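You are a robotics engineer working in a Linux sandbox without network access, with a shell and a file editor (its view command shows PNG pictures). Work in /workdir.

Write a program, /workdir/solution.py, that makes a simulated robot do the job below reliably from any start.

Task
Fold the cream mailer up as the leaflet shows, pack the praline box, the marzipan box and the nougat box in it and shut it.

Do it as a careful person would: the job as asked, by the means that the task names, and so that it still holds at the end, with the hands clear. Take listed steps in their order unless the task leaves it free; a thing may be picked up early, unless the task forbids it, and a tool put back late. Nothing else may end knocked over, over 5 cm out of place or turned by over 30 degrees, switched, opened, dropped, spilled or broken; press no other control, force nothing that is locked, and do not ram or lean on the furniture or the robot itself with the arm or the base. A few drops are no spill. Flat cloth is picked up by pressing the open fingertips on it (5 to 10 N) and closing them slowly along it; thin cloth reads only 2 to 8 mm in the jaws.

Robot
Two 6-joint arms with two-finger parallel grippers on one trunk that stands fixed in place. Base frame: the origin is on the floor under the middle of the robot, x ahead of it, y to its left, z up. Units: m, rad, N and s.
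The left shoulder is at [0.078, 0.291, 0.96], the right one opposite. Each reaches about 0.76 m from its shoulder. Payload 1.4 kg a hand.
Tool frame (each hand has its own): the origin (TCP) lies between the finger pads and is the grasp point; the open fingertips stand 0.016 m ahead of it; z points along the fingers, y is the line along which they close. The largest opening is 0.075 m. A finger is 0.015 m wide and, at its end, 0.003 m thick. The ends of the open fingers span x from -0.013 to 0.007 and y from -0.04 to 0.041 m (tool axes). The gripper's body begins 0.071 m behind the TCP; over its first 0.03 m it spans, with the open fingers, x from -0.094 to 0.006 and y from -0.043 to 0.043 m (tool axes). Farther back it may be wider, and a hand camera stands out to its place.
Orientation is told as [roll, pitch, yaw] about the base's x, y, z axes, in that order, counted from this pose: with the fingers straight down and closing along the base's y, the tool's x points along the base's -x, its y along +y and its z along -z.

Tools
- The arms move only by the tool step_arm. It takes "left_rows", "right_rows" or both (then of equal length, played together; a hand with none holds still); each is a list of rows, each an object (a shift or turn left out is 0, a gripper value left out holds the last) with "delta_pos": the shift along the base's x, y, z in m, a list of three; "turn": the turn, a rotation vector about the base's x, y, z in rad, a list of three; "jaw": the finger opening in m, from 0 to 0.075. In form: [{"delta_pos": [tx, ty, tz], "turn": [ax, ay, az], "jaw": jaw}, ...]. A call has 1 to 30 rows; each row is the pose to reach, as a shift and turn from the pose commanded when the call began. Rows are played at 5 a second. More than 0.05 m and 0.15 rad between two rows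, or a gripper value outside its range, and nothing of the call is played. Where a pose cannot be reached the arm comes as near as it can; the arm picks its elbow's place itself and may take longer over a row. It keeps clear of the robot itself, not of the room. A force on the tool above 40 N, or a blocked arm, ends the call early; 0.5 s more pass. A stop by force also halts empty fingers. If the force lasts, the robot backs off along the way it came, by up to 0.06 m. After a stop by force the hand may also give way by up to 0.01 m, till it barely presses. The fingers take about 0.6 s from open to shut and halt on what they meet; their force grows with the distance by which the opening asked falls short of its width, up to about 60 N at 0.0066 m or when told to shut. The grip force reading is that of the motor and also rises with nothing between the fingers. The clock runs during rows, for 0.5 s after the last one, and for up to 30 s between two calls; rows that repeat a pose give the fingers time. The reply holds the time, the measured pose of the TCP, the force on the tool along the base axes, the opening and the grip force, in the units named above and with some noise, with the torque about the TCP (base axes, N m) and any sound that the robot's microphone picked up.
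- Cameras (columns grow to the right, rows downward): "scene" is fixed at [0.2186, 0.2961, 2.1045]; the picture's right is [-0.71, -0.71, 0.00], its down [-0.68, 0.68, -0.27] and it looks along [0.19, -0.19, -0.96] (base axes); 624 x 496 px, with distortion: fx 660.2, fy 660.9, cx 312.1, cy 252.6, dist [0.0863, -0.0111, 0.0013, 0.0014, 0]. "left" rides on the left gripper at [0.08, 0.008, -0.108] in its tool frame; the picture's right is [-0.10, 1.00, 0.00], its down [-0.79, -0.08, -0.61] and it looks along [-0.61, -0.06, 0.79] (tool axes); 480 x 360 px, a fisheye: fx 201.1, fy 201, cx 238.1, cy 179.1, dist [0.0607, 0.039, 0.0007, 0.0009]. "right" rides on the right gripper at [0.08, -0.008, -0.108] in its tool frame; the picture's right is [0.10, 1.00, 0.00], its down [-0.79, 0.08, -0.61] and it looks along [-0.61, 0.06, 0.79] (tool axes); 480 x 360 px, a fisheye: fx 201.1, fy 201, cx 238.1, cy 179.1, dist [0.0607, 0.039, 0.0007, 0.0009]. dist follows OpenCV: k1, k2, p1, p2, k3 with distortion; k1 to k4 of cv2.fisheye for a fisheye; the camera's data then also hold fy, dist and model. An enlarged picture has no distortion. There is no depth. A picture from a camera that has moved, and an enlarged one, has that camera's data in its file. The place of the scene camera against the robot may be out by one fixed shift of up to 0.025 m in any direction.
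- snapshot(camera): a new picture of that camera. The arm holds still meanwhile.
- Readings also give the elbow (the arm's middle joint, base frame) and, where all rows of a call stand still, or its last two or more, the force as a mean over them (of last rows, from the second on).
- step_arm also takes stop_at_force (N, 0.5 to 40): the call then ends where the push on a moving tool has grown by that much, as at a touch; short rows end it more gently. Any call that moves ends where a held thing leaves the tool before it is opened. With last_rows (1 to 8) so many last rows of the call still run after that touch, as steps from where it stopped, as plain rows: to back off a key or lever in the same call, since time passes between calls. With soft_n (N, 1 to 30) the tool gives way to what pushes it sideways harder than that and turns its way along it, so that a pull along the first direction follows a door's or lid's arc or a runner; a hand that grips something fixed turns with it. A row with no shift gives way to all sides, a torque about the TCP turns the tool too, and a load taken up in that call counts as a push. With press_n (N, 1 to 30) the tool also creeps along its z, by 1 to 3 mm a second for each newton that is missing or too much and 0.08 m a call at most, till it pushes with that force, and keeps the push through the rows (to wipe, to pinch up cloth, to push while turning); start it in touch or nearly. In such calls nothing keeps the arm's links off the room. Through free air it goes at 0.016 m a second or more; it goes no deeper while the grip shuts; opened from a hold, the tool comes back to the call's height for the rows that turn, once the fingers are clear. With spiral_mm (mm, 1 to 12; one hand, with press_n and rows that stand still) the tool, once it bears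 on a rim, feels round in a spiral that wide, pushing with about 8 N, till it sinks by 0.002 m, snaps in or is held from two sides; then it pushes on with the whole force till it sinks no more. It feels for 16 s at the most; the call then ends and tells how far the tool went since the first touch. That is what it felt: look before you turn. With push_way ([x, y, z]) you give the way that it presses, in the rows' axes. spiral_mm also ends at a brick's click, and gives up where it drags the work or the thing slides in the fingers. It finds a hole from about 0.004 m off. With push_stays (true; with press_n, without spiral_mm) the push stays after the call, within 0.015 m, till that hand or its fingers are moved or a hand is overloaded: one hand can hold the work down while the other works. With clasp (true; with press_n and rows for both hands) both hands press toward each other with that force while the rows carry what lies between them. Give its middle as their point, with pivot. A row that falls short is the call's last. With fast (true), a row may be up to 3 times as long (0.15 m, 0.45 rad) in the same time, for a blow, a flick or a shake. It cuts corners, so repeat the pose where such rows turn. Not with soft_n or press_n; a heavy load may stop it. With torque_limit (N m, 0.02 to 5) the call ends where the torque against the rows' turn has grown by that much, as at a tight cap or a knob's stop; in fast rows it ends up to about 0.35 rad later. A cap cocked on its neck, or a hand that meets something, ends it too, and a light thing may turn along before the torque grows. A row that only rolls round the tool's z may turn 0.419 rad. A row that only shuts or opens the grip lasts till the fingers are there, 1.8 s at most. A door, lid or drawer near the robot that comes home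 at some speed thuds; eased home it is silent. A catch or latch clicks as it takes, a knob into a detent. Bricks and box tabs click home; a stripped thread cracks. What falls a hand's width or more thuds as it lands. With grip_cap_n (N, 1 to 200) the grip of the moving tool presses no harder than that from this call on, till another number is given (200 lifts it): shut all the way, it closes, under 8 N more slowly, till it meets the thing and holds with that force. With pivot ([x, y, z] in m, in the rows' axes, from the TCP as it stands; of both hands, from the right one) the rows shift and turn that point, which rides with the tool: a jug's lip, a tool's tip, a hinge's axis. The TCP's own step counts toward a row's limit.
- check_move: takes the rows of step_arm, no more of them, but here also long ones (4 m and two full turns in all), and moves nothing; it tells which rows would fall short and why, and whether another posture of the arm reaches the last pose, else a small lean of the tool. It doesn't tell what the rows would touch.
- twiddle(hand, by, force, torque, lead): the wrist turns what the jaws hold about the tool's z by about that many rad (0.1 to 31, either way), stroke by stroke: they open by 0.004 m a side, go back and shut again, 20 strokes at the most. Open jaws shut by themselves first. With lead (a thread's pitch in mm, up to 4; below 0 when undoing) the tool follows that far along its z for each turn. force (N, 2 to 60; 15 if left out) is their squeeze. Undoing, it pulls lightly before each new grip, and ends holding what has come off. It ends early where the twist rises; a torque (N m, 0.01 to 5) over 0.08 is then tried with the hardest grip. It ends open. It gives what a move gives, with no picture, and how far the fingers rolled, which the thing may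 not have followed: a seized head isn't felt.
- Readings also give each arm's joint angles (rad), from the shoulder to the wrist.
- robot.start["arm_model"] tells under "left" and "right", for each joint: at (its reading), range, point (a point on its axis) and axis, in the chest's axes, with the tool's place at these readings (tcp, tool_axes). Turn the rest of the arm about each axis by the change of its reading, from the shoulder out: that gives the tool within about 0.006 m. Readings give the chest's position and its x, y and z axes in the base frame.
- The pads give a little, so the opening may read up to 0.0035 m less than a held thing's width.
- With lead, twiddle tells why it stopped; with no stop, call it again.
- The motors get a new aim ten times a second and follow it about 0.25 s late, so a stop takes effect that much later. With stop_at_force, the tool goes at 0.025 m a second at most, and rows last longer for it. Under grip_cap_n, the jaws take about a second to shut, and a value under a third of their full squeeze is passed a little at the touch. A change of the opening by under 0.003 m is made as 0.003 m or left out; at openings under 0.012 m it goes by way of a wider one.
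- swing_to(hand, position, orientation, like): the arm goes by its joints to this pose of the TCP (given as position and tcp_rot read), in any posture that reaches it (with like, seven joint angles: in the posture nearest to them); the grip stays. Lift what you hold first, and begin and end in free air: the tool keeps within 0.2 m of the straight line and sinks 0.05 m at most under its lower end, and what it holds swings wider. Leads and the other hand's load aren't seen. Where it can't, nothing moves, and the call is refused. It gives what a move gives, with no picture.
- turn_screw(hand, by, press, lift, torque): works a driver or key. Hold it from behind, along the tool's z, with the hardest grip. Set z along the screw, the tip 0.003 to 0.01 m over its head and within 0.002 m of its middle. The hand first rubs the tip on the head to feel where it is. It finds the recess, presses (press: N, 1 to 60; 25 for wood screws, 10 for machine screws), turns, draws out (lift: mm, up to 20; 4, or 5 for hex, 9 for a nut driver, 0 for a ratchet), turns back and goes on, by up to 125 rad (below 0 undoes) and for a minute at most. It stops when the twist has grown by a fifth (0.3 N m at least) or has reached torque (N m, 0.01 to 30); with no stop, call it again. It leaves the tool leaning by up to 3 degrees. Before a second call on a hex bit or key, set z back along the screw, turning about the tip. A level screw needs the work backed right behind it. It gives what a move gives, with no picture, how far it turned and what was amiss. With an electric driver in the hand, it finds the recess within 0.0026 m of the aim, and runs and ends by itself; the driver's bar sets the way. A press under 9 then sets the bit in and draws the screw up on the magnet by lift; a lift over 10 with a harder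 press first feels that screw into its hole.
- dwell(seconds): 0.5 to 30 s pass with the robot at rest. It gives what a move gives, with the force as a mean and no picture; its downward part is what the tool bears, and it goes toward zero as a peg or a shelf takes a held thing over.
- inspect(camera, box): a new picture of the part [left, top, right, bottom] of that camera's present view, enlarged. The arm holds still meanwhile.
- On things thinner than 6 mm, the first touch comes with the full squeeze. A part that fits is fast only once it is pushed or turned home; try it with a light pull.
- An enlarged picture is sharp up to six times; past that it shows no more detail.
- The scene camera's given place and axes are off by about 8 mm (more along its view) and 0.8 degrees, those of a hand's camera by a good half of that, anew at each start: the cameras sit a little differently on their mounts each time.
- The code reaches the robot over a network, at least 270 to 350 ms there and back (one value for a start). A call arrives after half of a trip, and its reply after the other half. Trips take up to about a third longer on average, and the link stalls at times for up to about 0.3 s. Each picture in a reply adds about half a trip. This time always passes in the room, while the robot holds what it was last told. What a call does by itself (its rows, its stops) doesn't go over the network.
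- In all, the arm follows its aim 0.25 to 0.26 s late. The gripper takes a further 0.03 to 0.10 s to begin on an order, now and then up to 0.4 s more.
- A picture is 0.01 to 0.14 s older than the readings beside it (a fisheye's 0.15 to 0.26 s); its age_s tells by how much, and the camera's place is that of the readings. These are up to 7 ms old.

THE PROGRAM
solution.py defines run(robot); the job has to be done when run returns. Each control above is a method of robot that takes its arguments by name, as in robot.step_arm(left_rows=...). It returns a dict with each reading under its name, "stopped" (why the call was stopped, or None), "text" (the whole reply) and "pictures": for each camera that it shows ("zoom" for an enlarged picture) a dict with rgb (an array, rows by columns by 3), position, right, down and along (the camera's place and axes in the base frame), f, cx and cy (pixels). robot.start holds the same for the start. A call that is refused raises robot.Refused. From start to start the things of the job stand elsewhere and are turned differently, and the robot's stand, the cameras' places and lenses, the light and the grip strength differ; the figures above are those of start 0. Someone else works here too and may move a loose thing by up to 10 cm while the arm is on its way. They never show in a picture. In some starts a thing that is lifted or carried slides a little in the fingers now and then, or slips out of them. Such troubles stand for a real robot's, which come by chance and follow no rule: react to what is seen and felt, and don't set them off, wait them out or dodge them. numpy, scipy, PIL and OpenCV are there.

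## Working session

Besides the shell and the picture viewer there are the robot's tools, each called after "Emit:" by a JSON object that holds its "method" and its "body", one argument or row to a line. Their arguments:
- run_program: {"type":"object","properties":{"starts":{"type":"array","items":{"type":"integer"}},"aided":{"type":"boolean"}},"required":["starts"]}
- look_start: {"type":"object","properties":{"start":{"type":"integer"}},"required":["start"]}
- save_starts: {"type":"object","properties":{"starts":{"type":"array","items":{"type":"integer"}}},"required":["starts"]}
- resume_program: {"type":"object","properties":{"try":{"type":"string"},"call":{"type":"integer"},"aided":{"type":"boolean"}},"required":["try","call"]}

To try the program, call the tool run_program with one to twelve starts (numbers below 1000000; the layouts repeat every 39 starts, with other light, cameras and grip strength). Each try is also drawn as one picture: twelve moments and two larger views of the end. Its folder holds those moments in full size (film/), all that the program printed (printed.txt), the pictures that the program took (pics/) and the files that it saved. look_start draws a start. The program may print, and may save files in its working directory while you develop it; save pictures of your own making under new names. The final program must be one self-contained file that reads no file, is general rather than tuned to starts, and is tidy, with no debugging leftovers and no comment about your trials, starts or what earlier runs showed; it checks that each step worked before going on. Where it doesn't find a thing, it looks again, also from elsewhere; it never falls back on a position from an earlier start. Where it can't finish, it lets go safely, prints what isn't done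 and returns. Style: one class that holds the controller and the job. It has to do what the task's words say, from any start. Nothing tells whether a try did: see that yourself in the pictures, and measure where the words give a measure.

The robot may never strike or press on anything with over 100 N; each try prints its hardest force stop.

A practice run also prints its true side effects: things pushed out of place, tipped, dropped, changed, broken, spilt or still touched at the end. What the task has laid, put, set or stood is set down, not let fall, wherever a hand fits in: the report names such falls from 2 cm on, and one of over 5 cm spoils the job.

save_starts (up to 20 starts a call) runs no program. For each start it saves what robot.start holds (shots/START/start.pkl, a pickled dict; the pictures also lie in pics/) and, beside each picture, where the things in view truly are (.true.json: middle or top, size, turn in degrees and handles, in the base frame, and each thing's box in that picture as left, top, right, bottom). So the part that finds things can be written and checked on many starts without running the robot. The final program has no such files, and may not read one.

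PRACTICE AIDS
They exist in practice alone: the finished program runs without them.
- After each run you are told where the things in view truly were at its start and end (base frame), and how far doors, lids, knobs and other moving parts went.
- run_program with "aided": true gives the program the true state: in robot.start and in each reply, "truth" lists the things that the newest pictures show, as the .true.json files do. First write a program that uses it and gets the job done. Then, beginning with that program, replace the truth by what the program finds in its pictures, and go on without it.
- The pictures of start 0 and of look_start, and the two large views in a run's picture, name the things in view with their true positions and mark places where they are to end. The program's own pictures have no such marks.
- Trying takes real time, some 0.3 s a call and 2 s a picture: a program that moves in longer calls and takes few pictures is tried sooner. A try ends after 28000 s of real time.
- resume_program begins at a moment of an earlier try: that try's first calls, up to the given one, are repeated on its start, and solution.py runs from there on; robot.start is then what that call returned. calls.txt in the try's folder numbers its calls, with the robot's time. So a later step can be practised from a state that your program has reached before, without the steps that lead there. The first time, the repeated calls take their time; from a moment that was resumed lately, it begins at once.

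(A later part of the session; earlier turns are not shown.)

```bash
cd /workdir; sed -n '2010,2390p' dev/job.py
```

```text
        self.steer(hand, [dict(aim, point=aim["point"] + 0.009 * UP)])
        aim = dict(aim, load=np.r_[-force * UP, 0, 0, 0])
        self.move({hand: [dict(aim, rows=10), dict(aim, rows=3)]}, trimmed=True)
        self.peak(hand, "", {})

    def plan_side(self, hand, start):
        """The other hand's pinch on the front wall, as that stands at the start, with which this one can fold its side."""
        other = OTHER[hand]
        self.set_folds({"front": 88})
        scenes = [self.scene({}), self.scene({}, tip=(other + " outer", TIPPED))]
        grasp = self.plan_grip(other, "front", start, scenes, self.plan_roll(hand)[1])
        self.last[other] = dict(q=self.joints_at(other, self.on_panel("front", grasp, scenes[0])), jaw=0.003)
        for ear in self.loose_ears(hand):
            self.plan_swing(hand, ear, EAR_PEAK)
            self.set_folds({ear: 88})
        if "back" not in self.latched:
            self.set_folds({"back": min(self.fold("back"), 77)})
            self.plan_swing(hand, "back", PAST_UPRIGHT)
        return grasp

    def loose_ears(self, side):
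        return [side + ear for ear in EARS if self.fold(side + ear) < 72 and self.fold(side + " outer") < 25]

    def joints_at(self, hand, aim):
        return self.reach(hand, aim["point"] - aim["axes"] @ aim["at"], aim["axes"], self.chain[hand]["rest"])

    def take_front(self, side):
        """Hold the front wall upright with the other hand, at a place where this side can be folded."""
        def plan():
            start = self.scene({})
            return self.suppose([*self.places_near(0.395, 0.11, -90), self.state[PLACE].copy()], lambda: self.plan_side(side, start))

        hand, (place, grasp) = OTHER[side], self.arrange(plan, lambda: self.places_near(0.41, 0.14, -90))
        print('side', place * [1000, 1000, 57.3], grasp[0] * 1000, grasp[1][:, 2])
        self.pinch(hand, "front", grasp)
        if self.apart(place, self.state[PLACE]) > 0.008:
            self.lead(hand, self.course({"front": 88}), 1)
            self.tow(hand, place)
        self.lead(hand, self.course({"front": 88}), 8)

    def rolled(self, side):
        return self.fold(side + " outer") > 78 and sum(self.fold(side + part) for part in SIDE) > 250

    def press_side(self, hand):
        """Press on the rolled side wall, here and there, till both its tabs have clicked home."""
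        names, tries = [hand + part for part in SIDE], self.tries[f"pressing the {hand} side home"]
        if self.clicks < 2 and tries < MOST_TRIES:
            self.press_top(hand, self.insist(self.find_top, hand, *TOP_SPOTS[tries - 1], [self.scene({})], [], 4.5), 19)
            self.let_go(hand)
            self.set_folds(dict.fromkeys(names, 90))
            return
        self.latch(dict.fromkeys(names + [hand + ear for ear in EARS], 90) | {"front": 89.5, "back": 90.5})
        self.release(OTHER[hand])

    def latch(self, folds):
        """Note creases that cannot move any more."""
        self.set_folds(folds)
        self.rests.update(folds)
        self.latched.update(folds)
        for k in FOLD.start + np.array([NAMES.index(name) for name in folds]):
            self.cov[k] = self.cov[:, k] = 0
            self.cov[k, k] = 1e-5

    # ---- the lid ----

    def loose_flaps(self, hand):
        """Those of the lid's flaps that are this hand's to fold and that would not yet go into the box."""
        return [name for name in ["tuck"] * (hand == "left") + [hand + " wing"] if self.fold(name) < FLAPS[name][0]]

    def plan_flaps(self, hand):
        """The panel by which the other hand keeps the lid, its pinch and the lid's angle, and how this hand swings its flaps."""
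        other, start, flaps = OTHER[hand], self.scene({}), self.loose_flaps(hand)
        panels = ["lid"] * (self.fold(other + " wing") < 25) + [name for name in ("tuck", other + " wing") if self.fold(name) > 45 and name not in flaps]

        def plan(held, lid):
            self.set_folds({"lid": lid})
            scenes = [(name, self.scene({name: angle})) for name in flaps for angle in (0, 90, FLAPS[name][1])]
            away = [self.touching(*self.push_spot(hand, name), self.attitude(0, SIGN[hand] * 50, -20), scene) for name, scene in scenes]
            grasp = self.plan_grip(other, held, start, [scene for _, scene in scenes], [aim["point"] + (HAND - TIP) @ aim["axes"].T for aim in away])
            self.last[other] = dict(q=self.joints_at(other, self.on_panel(held, grasp, self.scene({}))), jaw=0.003)
            for name in flaps:
                self.plan_swing(hand, name, FLAPS[name][1])
                self.set_folds(self.at_rest([{name: FLAPS[name][1]}]))
            return held, grasp, lid

        for held, lid in product(panels, (-18, -8, 4) if "tuck" in flaps else (min(self.fold("lid"), 0), -20)):
            try:
                return self.suppose([self.state[PLACE].copy()], lambda: plan(held, lid))[1]
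            except Setback:
                continue
        raise Setback(f"the {hand} hand cannot fold the lid's flaps")

    def fold_flaps(self, hand):
        other, (held, grasp, lid) = OTHER[hand], self.arrange(lambda: self.plan_flaps(hand), self.box_places)
        print('flaps', held, lid, grasp[0] * 1000, grasp[1][:, 2])
        self.pinch(other, held, grasp)
        self.lead(other, self.course({"lid": lid}), 4)
        for name in self.loose_flaps(hand):
            self.swing_flap(hand, name, FLAPS[name][1])
        self.park(hand)
        self.relax(other)
        self.release(other)

    def box_places(self):
        return self.places_near(0.38, 0.09, -90)

    def corner_aims(self, u, heading, lean_u):
        """Aims that draw the lid forward with one fingertip on its tuck, take its corner between both, lower it into the box and leave it.

        Only the tuck's spring keeps the lid shut, so the tuck is folded no farther than it takes to get it in."""
        first, rest, (k, j) = self.fold("lid"), self.fold("tuck"), map(NAMES.index, ("tuck", "lid"))

        def at(lid, tuck, gap=0.0, back=0.0, share=0.0, **more):
            folds, lean = {"lid": lid, "tuck": tuck}, np.clip(lid + tuck / 2 - 90, 0, 31)
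            (rots, shifts), axes, slope = self.scene(folds), self.attitude(heading, lean_u, -lean), 180 - lid - tuck + lean
            jaw = 3 + gap + HOOK * max(cosd(slope) < 0, sind(slope) + cosd(slope) * np.tan(np.radians(max(0, lid - lean))))
            tip = self.local(rots[k] @ (u / 1000, 0.2212 + HOOK / 1000, -HALF_CARD) + shifts[k]) - back * axes[:, 2]
            force = share * rots[j] @ (0, -np.interp(tuck, (90, 115), (3, 1.5)), min(1, (lid - first) / 12)) @ self.basis()
            return self.aim(tip, axes, jaw, force, at=(0, -np.sign(axes[1, 1]) * jaw / 2, 16), ease=True,
                            scene=(rots, shifts), touch={"lid": 50, "tuck": 50}, folds=folds, pace=7, **more)

        bent = max(rest + 6, 88)
        stops = np.array([(first, rest), (min(first + 12, max(first, 26)), bent), (max(first, 30), max(bent, 96)), (46, TUCKED), (CAUGHT, TUCKED)])
        parts = np.cumsum(np.r_[0, np.linalg.norm(np.diff(stops, axis=0) / (6, 9), axis=1)])
        path = [[np.interp(part, parts, column) for column in stops.T] for part in np.linspace(0, parts[-1], 2 + int(parts[-1]))]
        gap = lambda lid, tuck: np.interp(lid + tuck, (105, 140), (10, 0))
        come = [at(first, rest, gap(first, rest) + 2, back) for back in (55, 8)]
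        work = [at(lid, tuck, gap(lid, tuck), share=min(1, count / 2)) for count, (lid, tuck) in enumerate(path)]
        return come, work, [at(CAUGHT, 104, 8, back, rows=4) for back in (6, 60)]

    def lid_aims(self, spot, axes):
        """Aims that come down on the lid while the other hand has its corner, and press it shut."""
        def at(lid, gap=0.0, force=0.0, **more):
            aim = self.touching("lid", spot, axes, self.scene(folds := {"lid": lid, "tuck": 180 - lid}), gap, force, folds=folds, pace=6, **more)
            return dict(aim, touch=dict.fromkeys(["lid", "left wing", "right wing"], 24))

        land = [at(CAUGHT, 14, back=0.04), at(CAUGHT, 14), at(CAUGHT + 4, 0, 1)]
        return land, [at(lid, 0, 3, rows=3) for lid in (74, 80, 85, 90)], [at(90, 0, 10, rows=8)]

    def plan_shut(self):
        """The hand that takes the lid's corner and how, and where and how the other one presses on the lid."""
        found, best = [], (-np.inf, None)
        for hand, u, heading, lean_u in product(HANDS, (12, 27, 42), (90, -90), (0, 10, 20)):
            way = (SIGN[hand] * u, heading, SIGN[hand] * lean_u)
            come, work, leave = self.corner_aims(*way)
            if clear := self.bodies(hand, come + work[:-1:3] + work[-1:] + leave):
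                cramp = max(0, self.joints_at(hand, work[-1])[2] - 2.1)
                found.append((clear[0] / 2 - u / 10 - lean_u / 4 - 15 * cramp, hand, way, cKDTree(np.concatenate(clear[1][-3:]))))
        for worth, hand, way, other in sorted(found, key=lambda way: -way[0])[:6]:
            s = -SIGN[hand]
            for lean_u, lean_v, u, heading in product((10, 20, 30, 40), (0, -12, 12), (50, 62), range(-120, 121, 30)):
                cost, press = (u - 50) / 8 + np.hypot(lean_u, lean_v) / 5 - worth, ((s * u, 178), self.attitude(heading, s * lean_u, lean_v))
                if ROOMY - cost > best[0] and (clear := self.bodies(OTHER[hand], sum(self.lid_aims(*press), [])[::2], other)):
                    best = max(best, (clear[0] - cost, (hand, way, press)), key=lambda way: way[0])
        if best[1] is None:
            raise Setback("the hands find no way to shut the lid")
        return best[1]

    def shut(self):
        """Lower the lid by its corner with the tuck folded in, and press it down with the other hand."""
        hand, way, press = self.arrange(self.plan_shut, self.box_places)
        print('shut', hand, way, press[0], g(-100 * press[1][:, 2]), g(100 * press[1][:, 0]))
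        other = OTHER[hand]
        self.go_to(hand, self.corner_aims(*way)[0][0])
        self.glance(hand)
        come, work, leave = self.corner_aims(*way)
        self.steer(hand, come)
        draw = [aim for aim in work if aim["folds"]["tuck"] < 108]
        for stretch in filter(None, (draw[:6], draw[6:], work[len(draw):])):
            self.steer(hand, stretch, 2, trimmed=True, within=4, tries=1, cap=GENTLE)
            self.peak(hand, "", stretch[-1]["folds"])
            self.glance(other)
        land, push, home = self.lid_aims(*press)
        self.go_to(other, land[0])
        self.steer(other, land[:2])
        self.steer(other, land[2:], trimmed=True, within=3, tries=1)
        self.peak(other, "", {})
        self.move({hand: leave, other: push}, trimmed=True)
        self.peak(hand, "", {})
        self.move({other: home}, trimmed=True)
        self.peak(other, "", {})
        self.reading = self.robot.dwell(seconds=SETTLE)
        self.let_go(other)

    # ---- packing ----

    def pick_aims(self, name, way):
        """Aims that bring the open fingers down on both long sides of a treat box."""
        (centre, yaw, half), (twist, pitch, roll, shift) = self.blocks[name], way
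        frame = turn(UP * (yaw + np.radians(twist)))
        axes = frame @ self.attitude(0, roll, -pitch)
        point = centre + frame @ (0, shift / 1000, 0.009 - half[2])
        jaw, scene = 2 * half[0] * abs(cosd(twist)) + 0.03 * abs(sind(twist)) + 0.019, self.scene({})
        return [dict(point=point + 0.7 * back * (UP - 0.5 * axes[:, 2]), axes=axes, at=TIP, jaw=min(jaw, 0.075), scene=scene,
                     touch={name: 50, "board": 14}) for back in (0.085, 0.03, 0)]

    def place_aims(self, name, way, lean):
        """Aims that set a carried treat box down on the mailer's floor, and that take the fingers out again."""
        width, axes, scene = 2000 * TREATS[name][0], self.attitude(0, lean, -way[1]), self.scene({})
        spot, touch = np.array([SLOT[name], 4.0 + way[3], 11.5 + width / 2 * abs(sind(lean))]), {"floor": 14}
        way_in = [self.aim(spot + (height * sind(lean) / 2, -0.08 * height, height), axes, width, scene=scene, touch=touch) for height in (95, 55, 20, 0)]
        return way_in, [dict(aim, jaw=width / 1000 + 0.005) for aim in way_in[::-1]]

    def plan_pick(self, name):
        """The right hand's grip for a treat box, as square to it as the arm's reach allows."""
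        ways = sorted(product((0, 180), (0, 12, -12, 24, -24, 36, -36), (27, 20, 34, 41), (0, 8, -8, 16, -16, 24, -24), (0, 12)),
                      key=lambda way: abs(way[1]) / 8 + abs(way[2] - 27) / 7 + abs(way[3]) / 5 + way[4] / 6)
        for flip, twist, pitch, roll, shift in ways:
            way = (flip + twist, pitch, roll, shift)
            if (pitch < 40 or shift) and self.bodies("right", self.pick_aims(name, way)[::-1]):
                return way
        raise Setback(f"the hand cannot take the {name}")

    def plan_place(self, name, way):
        leans = {lean: self.bodies("right", self.place_aims(name, way, lean)[1]) for lean in range(-18, 19, 3)}
        leans = {lean: min(found[0], 5) - abs(lean) / 4 for lean, found in leans.items() if found}
        if not leans:
            raise Setback(f"the hand cannot set the {name} down in the mailer")
        return max(leans, key=leans.get)

    def pack(self, name):
        """Take a treat box by its long sides, set it down in the mailer and see that it lies there."""
        self.arrange(lambda: self.plan_place(name, self.plan_pick(name)), self.box_places)
        self.park("left")
        if self.tries[f"packing the {name}"] > 1 and self.look_inside(name):
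            return
        self.find_treat(name)
        way, before = self.insist(self.plan_pick, name), self.blocks[name]
        lean = self.insist(self.plan_place, name, way)
        print(name, way, lean)
        self.go_to("right", self.pick_aims(name, way)[0])
        if not self.spot_treat(self.snap("right"), name) or self.apart(*(np.r_[box[0][:2], 2 * box[1]] for box in (before, self.blocks[name]))) > 0.04:
            raise Setback(f"the {name} is not where it was")
        self.carry(name, way, lean)
        self.look_inside(name)

    def look_inside(self, name):
        """Look into the mailer, and note this treat as packed if its place there shows its colour."""
        spots = np.array(list(product(range(SLOT[name] - 16, SLOT[name] + 17, 2), range(-16, 35, 2), [20])))
        for ahead in (0, 12):
            if not self.get_to("right", self.vantage("right", self.world(np.array([0, 45, 0])), 0.19, ahead, 0)):
                continue
            self.locate([view := self.snap("right")])
            (rots, shifts), k = self.frames(), NAMES.index("lid")
            card = self.tints_at(view, np.array(list(product(np.linspace(-0.06, 0.06, 9), np.linspace(0.13, 0.2, 8), [0]))) @ rots[k].T + shifts[k])
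            tints = self.tints_at(view, np.array([self.world(spot) for spot in spots]))
            if len(card) < 10 or len(tints) < 100:
                continue
            print('   inside', len(card), len(tints), g(100 * np.percentile(tints - np.median(card), (25, 50, 75))))
            if np.mean((tints - np.median(card)) / TINTS[name] > 1) > 0.35:
                self.packed.add(name)
                self.blocks.pop(name, None)
                return True
        return False

    def tints_at(self, view, points):
        """Green against red, on a log scale, at those of the points that the picture shows."""
        pixels = project(view, points)
        shown = (self.pixel_values(view["free"], pixels) > 0) & (self.crossings(*self.frames(), view["place"], points).min(0) > 0.99)
        shade = np.log(sample(view["smooth"], pixels[None])[0] + 12)[shown]
        return shade[:, 1] - shade[:, 0]

    def carry(self, name, way, lean):
        over, near, on = self.pick_aims(name, way)
        self.steer("right", [near, on], 1, within=1.5)
        self.carried, (centre, yaw, half) = name, self.blocks[name]
        self.move({"right": [dict(on, jaw=0.0, rows=9)]}, trimmed=True)
        self.peak("right", "", {})
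        try:
            del self.blocks[name]
            self.move({"right": [dict(near, jaw=0.0), dict(over, jaw=0.0)]}, 12)
            self.check_grip(name)
            self.go_to("right", dict(self.place_aims(name, way, lean)[0][0], jaw=0.0))
            self.check_grip(name)
            self.glance("right")
            way_in, way_out = self.place_aims(name, way, lean)
            self.steer("right", [dict(aim, jaw=0.0) for aim in way_in[:3]], 1, within=1.5)
            self.move({"right": [dict(way_in[3], jaw=0.0)]}, 8, True)
            self.peak("right", "", {})
            self.check_grip(name)
            self.carried, centre, yaw = None, np.r_[way_in[3]["point"][:2], TABLE + 2 * HALF_CARD + half[2]], self.state[PLACE][2]
            self.move({"right": [dict(way_out[0], rows=4)] + way_out[1:]}, 10, True)
        finally:
            if self.carried and self.gripping("right"):
                self.go_to("right", dict(over, jaw=0.0))
                self.steer("right", [dict(near, jaw=0.0), dict(on, jaw=0.0)], 1, tries=0)
                self.move({"right": [dict(on, rows=5), near, over]}, 10, True)
            elif self.carried:
                centre = np.r_[centre[:2], TABLE + half[2]]
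            self.carried, self.blocks[name] = None, (centre, yaw, half)

    def check_grip(self, name):
        if abs(self.reading["right_width"] - 2 * TREATS[name][0]) > 0.012:
            raise Setback(f"the {name} is not in the hand")

    # ---- the job ----

    def height_of(self, name):
        """How high a flap's outer edge is above the table, in mm."""
        (rots, shifts), k, (out, reach, middle) = self.frames(), NAMES.index(name), outer_edge(name)
        return self.local(rots[k] @ (middle + reach * out) / 1000 + shifts[k])[2]

    def next_step(self):
        """What is to be done next, by how the mailer was seen to be: its name, its method and what that is given."""
        sides = [side for side in HANDS[::-1] if side + " outer" not in self.latched]
        self.stood = max(self.stood, self.fold("back"))
        if len(sides) == 2 and self.stood < 76:
            if self.height_of("right wing") < 34:
                return "raising the wing", self.raise_wing
            return "raising the back wall", self.raise_back
        if len(sides) == 2 and self.fold("front") < 44:
            return ("creasing the front wall", self.crease_front) if self.fold("front") < 18 else ("raising the front wall", self.push_front)
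        for side in sides:
            if OTHER[side] not in self.held:
                return f"holding the front wall for the {side} side", self.take_front, side
            for ear in self.loose_ears(side):
                return f"turning the {ear} in", self.swing_flap, side, ear, EAR_PEAK
            if self.rolled(side):
                return f"pressing the {side} side home", self.press_side, side
            return f"rolling the {side} side up", self.roll_side, side
        for name in TREATS:
            if name not in self.packed:
                return f"packing the {name}", self.pack, name
        if self.fold("lid") > 83 and self.tries["shutting the lid"]:
            return None
        for hand in HANDS:
            if self.loose_flaps(hand):
                return f"folding the {self.loose_flaps(hand)[0]}", self.fold_flaps, hand
        return "shutting the lid", self.shut

    def let_go_of_all(self):
        """Draw both hands back along their fingers and up; one that pinches the card opens and goes first."""
        for hand in sorted(HANDS, key=lambda hand: hand not in self.held):
            place, axes = self.true_pose(hand, self.last[hand]["q"])
            tip, jaw = place + axes @ TIP, OPEN if hand in self.held else max(self.last[hand]["jaw"], self.reading[hand + "_width"] + 0.01 * self.gripping(hand))
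            self.set_folds(self.sprung())
            self.held.pop(hand, None)
            back, aside = -0.045 * axes[:, 2], np.array([0, -0.05 * SIGN[hand], 0])
            for step in [0 * back, back, back + 0.06 * UP, back + 0.09 * UP + aside] * bool(tip[2] < TABLE + 0.17):
                try:
                    self.move({hand: [dict(point=tip + step, axes=axes, jaw=min(jaw, 0.075), rows=4)]}, 12)
                except Setback:
                    continue

    def work(self):
        """Take step after step, each checked by a look at what has come of it. Gives what is left undone, if anything."""
        while True:
            doing = "looking at the mailer"
            try:
                self.look()
                if not (step := self.next_step()):
                    return None
                doing, method, *given = step
                self.tries[doing] += 1
                if self.tries[doing] > MOST_TRIES:
                    return doing
                self.note(doing)
                method(*given)
            except Setback as setback:
                print(f"Setback in {doing}: {setback}.")
                self.let_go_of_all()
                self.tries["setbacks"] += 1
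                if self.tries["setbacks"] > 4 * MOST_TRIES:
                    return doing

    def do(self):
        """Do the job. Where it cannot be finished, let go and tell what is left."""
        undone = "finding the mailer and the treats"
        for _ in range(3):
            try:
                self.survey()
            except Setback as setback:
                print(f"Setback in {undone}: {setback}.")
                self.let_go_of_all()
            else:
                undone = self.work()
                break
        self.let_go_of_all()
        print(f"Not done: {undone}, and all that follows it." if undone else "The mailer is folded, packed and shut.")
```

```bash
cd /workdir; cat dev/ed.py; cat dev/t.sh; cat dev/at.py; for s in 0 5 9 12 15; do echo "--- $s"; grep -n -A8 "raising the back wall" runs/068_start$s/out.txt | grep "peak\|^.*back " | head -3 | cut -c1-260; done
```

```text
import re
def sub(old,new,count=1,path='/workdir/dev/job.py'):
    s=open(path).read(); assert s.count(old)>=1,('missing',old[:70]); assert count==0 or s.count(old)==count,(s.count(old),old[:70]); open(path,'w').write(s.replace(old,new))
def func(name,new,path='/workdir/dev/job.py'):
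    s=open(path).read(); m=re.search(r'(    @staticmethod\n)?    def '+name+r'\(.*?\n(?=\n    (def |@|# ----)|\n\n|\Z)',s,re.S); assert m,name
    open(path,'w').write(s[:m.start()]+(new.strip('\n')+'\n' if new else '')+s[m.end()+(0 if new else 1):])
#!/bin/bash
# t.sh START from to [width] : lines of run 068 (or $R) without latched panels
sed -n "$2,$3p" runs/${R:-068}_start$1/out.txt | sed -E 's/ (RFE|LFE|RBE|LBE|ROW|LOW|RWT|LWT|RIW|LIW|FW|BW)=?[-0-9+?]+//g; s/the commanded pose is now.*//' | cut -c1-${4:-170}
import sys; sys.path.insert(0,'/workdir/dev')
from exp import *
def at(run,call):
    e=[e for e in readlog((glob.glob(f'/workdir/runs/{run}') or sorted(glob.glob(f'/workdir/runs/{run}*')))[0]+'/log.pkl') if e['call']==call][0]
    J=X.__new__(X); J.fill(None); J.__dict__.update(e['all'])
    if e['name']=='step_arm': J.reading=e['reply']
    return J
--- 0
13:== #80 228s raising the back wall
14-back 162.0 [114.5 159.    0. ] [-0.9 -0.4  0. ] [ -0. -34.   4.]
16-#89 peak 162,-62,-15,-75,-75 269s r=113,-9,73 e=-1,-5,9 r=3 F=-9.0,0.4,-16.1 w=2   | 370,198,-111 RBE=-50 BW=153 L=-53 RLW=-17
--- 5
14:== #102 292s raising the back wall
15-back 162.0 [114.5 159.    0. ] [-0.9 -0.4  0. ] [  0. -34.   4.]
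17-#110 peak 162,-62,-15,-75,-75 330s r=112,-7,73 e=-1,-4,9 r=3 F=-8.7,-0.0,-17.4 w=2   | 343,199,-116 BW=154 L=-53 RBE=-55 RLW=-17
--- 9
15:== #99 264s raising the back wall
16-back 162.0 [109.4 196.6   0. ] [-1.  -0.1  0. ] [  0. -42.   4.]
18-#108 peak 162,-62,-15,-75,-75 305s r=108,-14,120 e=-1,-2,19 r=4 F=-12.9,-0.6,-14.3 w=2   | 318,292,-109 BW=143 L=-41 TF=-3 RLW=-16 RBE=-17
--- 12
13:== #85 239s raising the back wall
14-back 162.0 [113.6 171.3   0. ] [-1.  -0.3  0. ] [-30. -34.   4.]
16-#94 peak 162,-62,-15,-75,-75 280s r=110,-10,92 e=-2,-4,17 r=4 F=-9.3,0.4,-15.9 w=2   | 368,200,-111 BW=145 RBE=-24 LBE=-24 L=-43 RLW=-17
--- 15
20:== #115 332s raising the back wall
22-back 162.0 [113.1 184.8   0. ] [-1.  -0.3  0. ] [ -0. -34.   4.]
24-#132 peak 162,-62,-15,-75,-75 406s r=110,-13,105 e=-2,-4,16 r=3 F=-10.7,0.0,-14.3 w=2   | 349,239,-110 BW=145 RBE=-22 L=-43 RLW=-18
```

```bash
cd /workdir; cat dev/see.py; cat dev/tdata.py; sed -n '/def resync/,/def plan/p' dev/job.py; sed -n '183,228p' dev/job.py
```

```text
"""see.py RUN [t|e] call call ... : pictures with the model overlaid (t = at the TRUE folds)"""
import sys; sys.path.insert(0,'/workdir/dev')
from replay import *
def state_at(L,call):
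    e=[e for e in L if e['call']==call][0]; J=X.__new__(X); J.fill(None); J.__dict__.update(e['all']); J.state=J.state.copy(); J.cov=J.cov.copy(); return e,J
def view_at(L,call,J=None):
    e,K=state_at(L,call); J=J or K
    return J,J.make_view(e['cam'],picture(e))
def set_true(J):
    for n,t in J.T.items():
        if 'now' in t and jobname(n) in NAMES and jobname(n) not in J.latched: J.set_folds({jobname(n):t['now']})
if __name__=='__main__':
    d,L=load(sys.argv[1]); ims=[]
    for c in map(int,sys.argv[3:]):
        e,J=state_at(L,c); nxt=[x for x in L if x['call']>c and x['name']!='snapshot']
        if nxt: J.state=nxt[0]['state'].copy()
        if sys.argv[2]=='t': set_true(J)
        v=J.make_view(e['cam'],picture(e)); ims.append(overlay(J,v,2,title=f"{c} {e['cam']}") if sys.argv[2]!='n' else cv2.resize(v['rgb'],None,fx=2,fy=2))
    sheet(ims,2,700 if len(ims)>1 else 900)
"""dataset of right-hand pictures that show loose treats -> /tmp/tdata.pkl"""
import sys; sys.path.insert(0,'/workdir/dev')
from see import *
D=[]
for run in sys.argv[1:]:
  for d in sorted(glob.glob(f'/workdir/runs/{run}_start*')):
    if not glob.glob(d+'/log.pkl'): continue
    d,L=load(d.split('/')[-1]+''); n=0
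    for i,e in enumerate(L):
        if e['name']!='snapshot' or e.get('cam')!='right' or 'all' not in e or e['tag'] and not e['tag'].startswith('packing'): continue
        a=e['all']
        if not e['tag'] and a.get('table_edge',0)<0.156 and 'leaflet' not in a['blocks']: continue
        T={k:v for k,v in e['T'].items() if k in TREATS and v['centre'][2]>0.7355 and v['centre'][2]<0.742 and k!=a.get('carried')}
        J=X.__new__(X); J.fill(None); J.__dict__.update(a); v=J.make_view('right',picture(e))
        ok={}
        for k,t in T.items():
            P=np.array(t['centre']); px=project(v,P); r=unit(P-v['place'])
            if r@v['axes'][:,2]>0.6 and r[2]<-0.6 and 20<px[0]<460 and 20<px[1]<340 and J.pixel_values(v['free'],px)>0: ok[k]=t
        if ok and not a.get('carried'):
            keep={k:a[k] for k in('state','lens','wood','table_edge','blocks','packed','latched') if k in a}
            D.append(dict(run=d.split('/')[-1],call=e['call'],tag=e['tag'],T=ok,all=e['T'],view={k:x for k,x in v.items() if k!='smooth'},J=keep)); n+=1
    print(d.split('/')[-1],n,end='; ')
pickle.dump(D,open('/tmp/tdata.pkl','wb'))
    def resync(self, hand):
        self.last[hand] = dict(q=self.read_joints(hand), jaw=self.reading[hand + "_width"], at=TIP, load=np.zeros(6),
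                               way=np.zeros(6))
        self.jaw[hand], self.trim[hand] = self.last[hand]["jaw"], np.zeros(6)

    def anchor(self, hand):
        """Command the pose that is read, so that it is known what the next rows count from."""
        reading, pose = self.reading, self.read_pose(hand)
        with suppress(self.robot.Refused):
            self.reading = self.robot.swing_to(hand=hand, position=reading[hand + "_position"], orientation=reading[hand + "_tcp_rot"],
                                               like=reading[hand + "_joint angles"])
        self.sent[hand], self.jaw[hand] = pose, -1.0

    def plan(self, hand, aims, pace):
def make_edges():
    """Points along the cut edges and the creases: panel, whether on a crease, place, direction along and out of the panel."""
    found = []
    for k, outline in [(k, PANELS[name][3]) for k, name in enumerate(NAMES)] + [(0, slot) for slot in SLOTS]:
        corners = np.array(outline, float) / 1000
        for a, b in zip(corners, np.roll(corners, -1, 0)):
            along, count = unit(b - a), round(np.linalg.norm(b - a) / 0.0035)
            for i in range(count):
                point = a + (b - a) * (i + 0.5) / count
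                for out in (along[::-1] * (1, -1), along[::-1] * (-1, 1)):
                    crease = k > 0 and abs((point - HINGES[k, :2]) @ out) < 1e-6 and out @ outer_edge(NAMES[k])[0][:2] < -0.99
                    if crease or covered(BLANK, point - 0.0012 * out) and not covered(BLANK, point + 0.0009 * out):
                        found.append((k, crease, *point, 0, *along, 0, *out, 0))
    found = np.array(found)
    return found[:, 0].astype(int), found[:, 1] > 0, found[:, 2:5], found[:, 5:8], found[:, 8:]


PANELS = make_panels()
NAMES = list(PANELS)
SLOTS = [[(a * u, b * v) for u, v in ((80.6, 17), (85.6, 17), (85.6, 40.2), (80.6, 40.2))]
         for a in (1, -1) for b in (1, -1)]
HINGES = np.array([np.r_[PANELS[name][1], 0] / 1000 for name in NAMES])
AXES = np.array([np.r_[PANELS[name][2], 0.0] for name in NAMES])
SPRING = np.array([2.4e-3 * np.ptp(np.array(PANELS[name][3]) @ PANELS[name][2]) for name in NAMES])
MASKS = np.array([raster([PANELS[name][3]]) for name in NAMES])
BLANK = raster([PANELS[name][3] for name in NAMES], SLOTS)
GAPS = np.array([np.uint8(np.minimum(cv2.distanceTransform(1 - mask, cv2.DIST_L2, 5), 255)) for mask in MASKS])
HAND, HAND_SIDE = make_hand()
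BALL = unit(np.array([p for p in np.ndindex(3, 3, 3) if p.count(1) in (0, 2)]) - 1.0)
FROM_TIP = np.r_[(TIP[2] - HAND[:, 2]) * 1000, np.full(8 * len(BALL), 1e3), np.full(2 * len(BALL), -1)]
PLATFORM = (np.array([-0.1, 0.0, 0.5]), 0.0, np.array([0.262, 0.6, 0.367]))
EDGE_PANEL, EDGE_CREASE, EDGE_POINT, EDGE_ALONG, EDGE_OUT = make_edges()
PARENTS = np.array([0] + [NAMES.index(PANELS[name][0]) for name in NAMES[1:]])

# What is estimated: each arm's errors (joint offsets, shift and tilt of its base, twist of its camera,
# and the small turn and shift that differ from pose to pose), the mailer's place and each crease's angle.
ARM = {"left": slice(0, 21), "right": slice(21, 42)}
ARM_SPREAD = np.array([0.012, 0.02, 0.02, 0.05, 0.02, 0.06] + [0.007] * 3 + [0.012] * 3 + [0.004] * 3
                      + [0.003] * 3 + [0.001] * 3)
PLACE = slice(42, 45)
FOLD = slice(45, 45 + len(NAMES))
CARRIES = np.eye(len(NAMES), dtype=bool)
for child in range(len(NAMES) - 1, 0, -1):
    CARRIES[PARENTS[child]] |= CARRIES[child]
```

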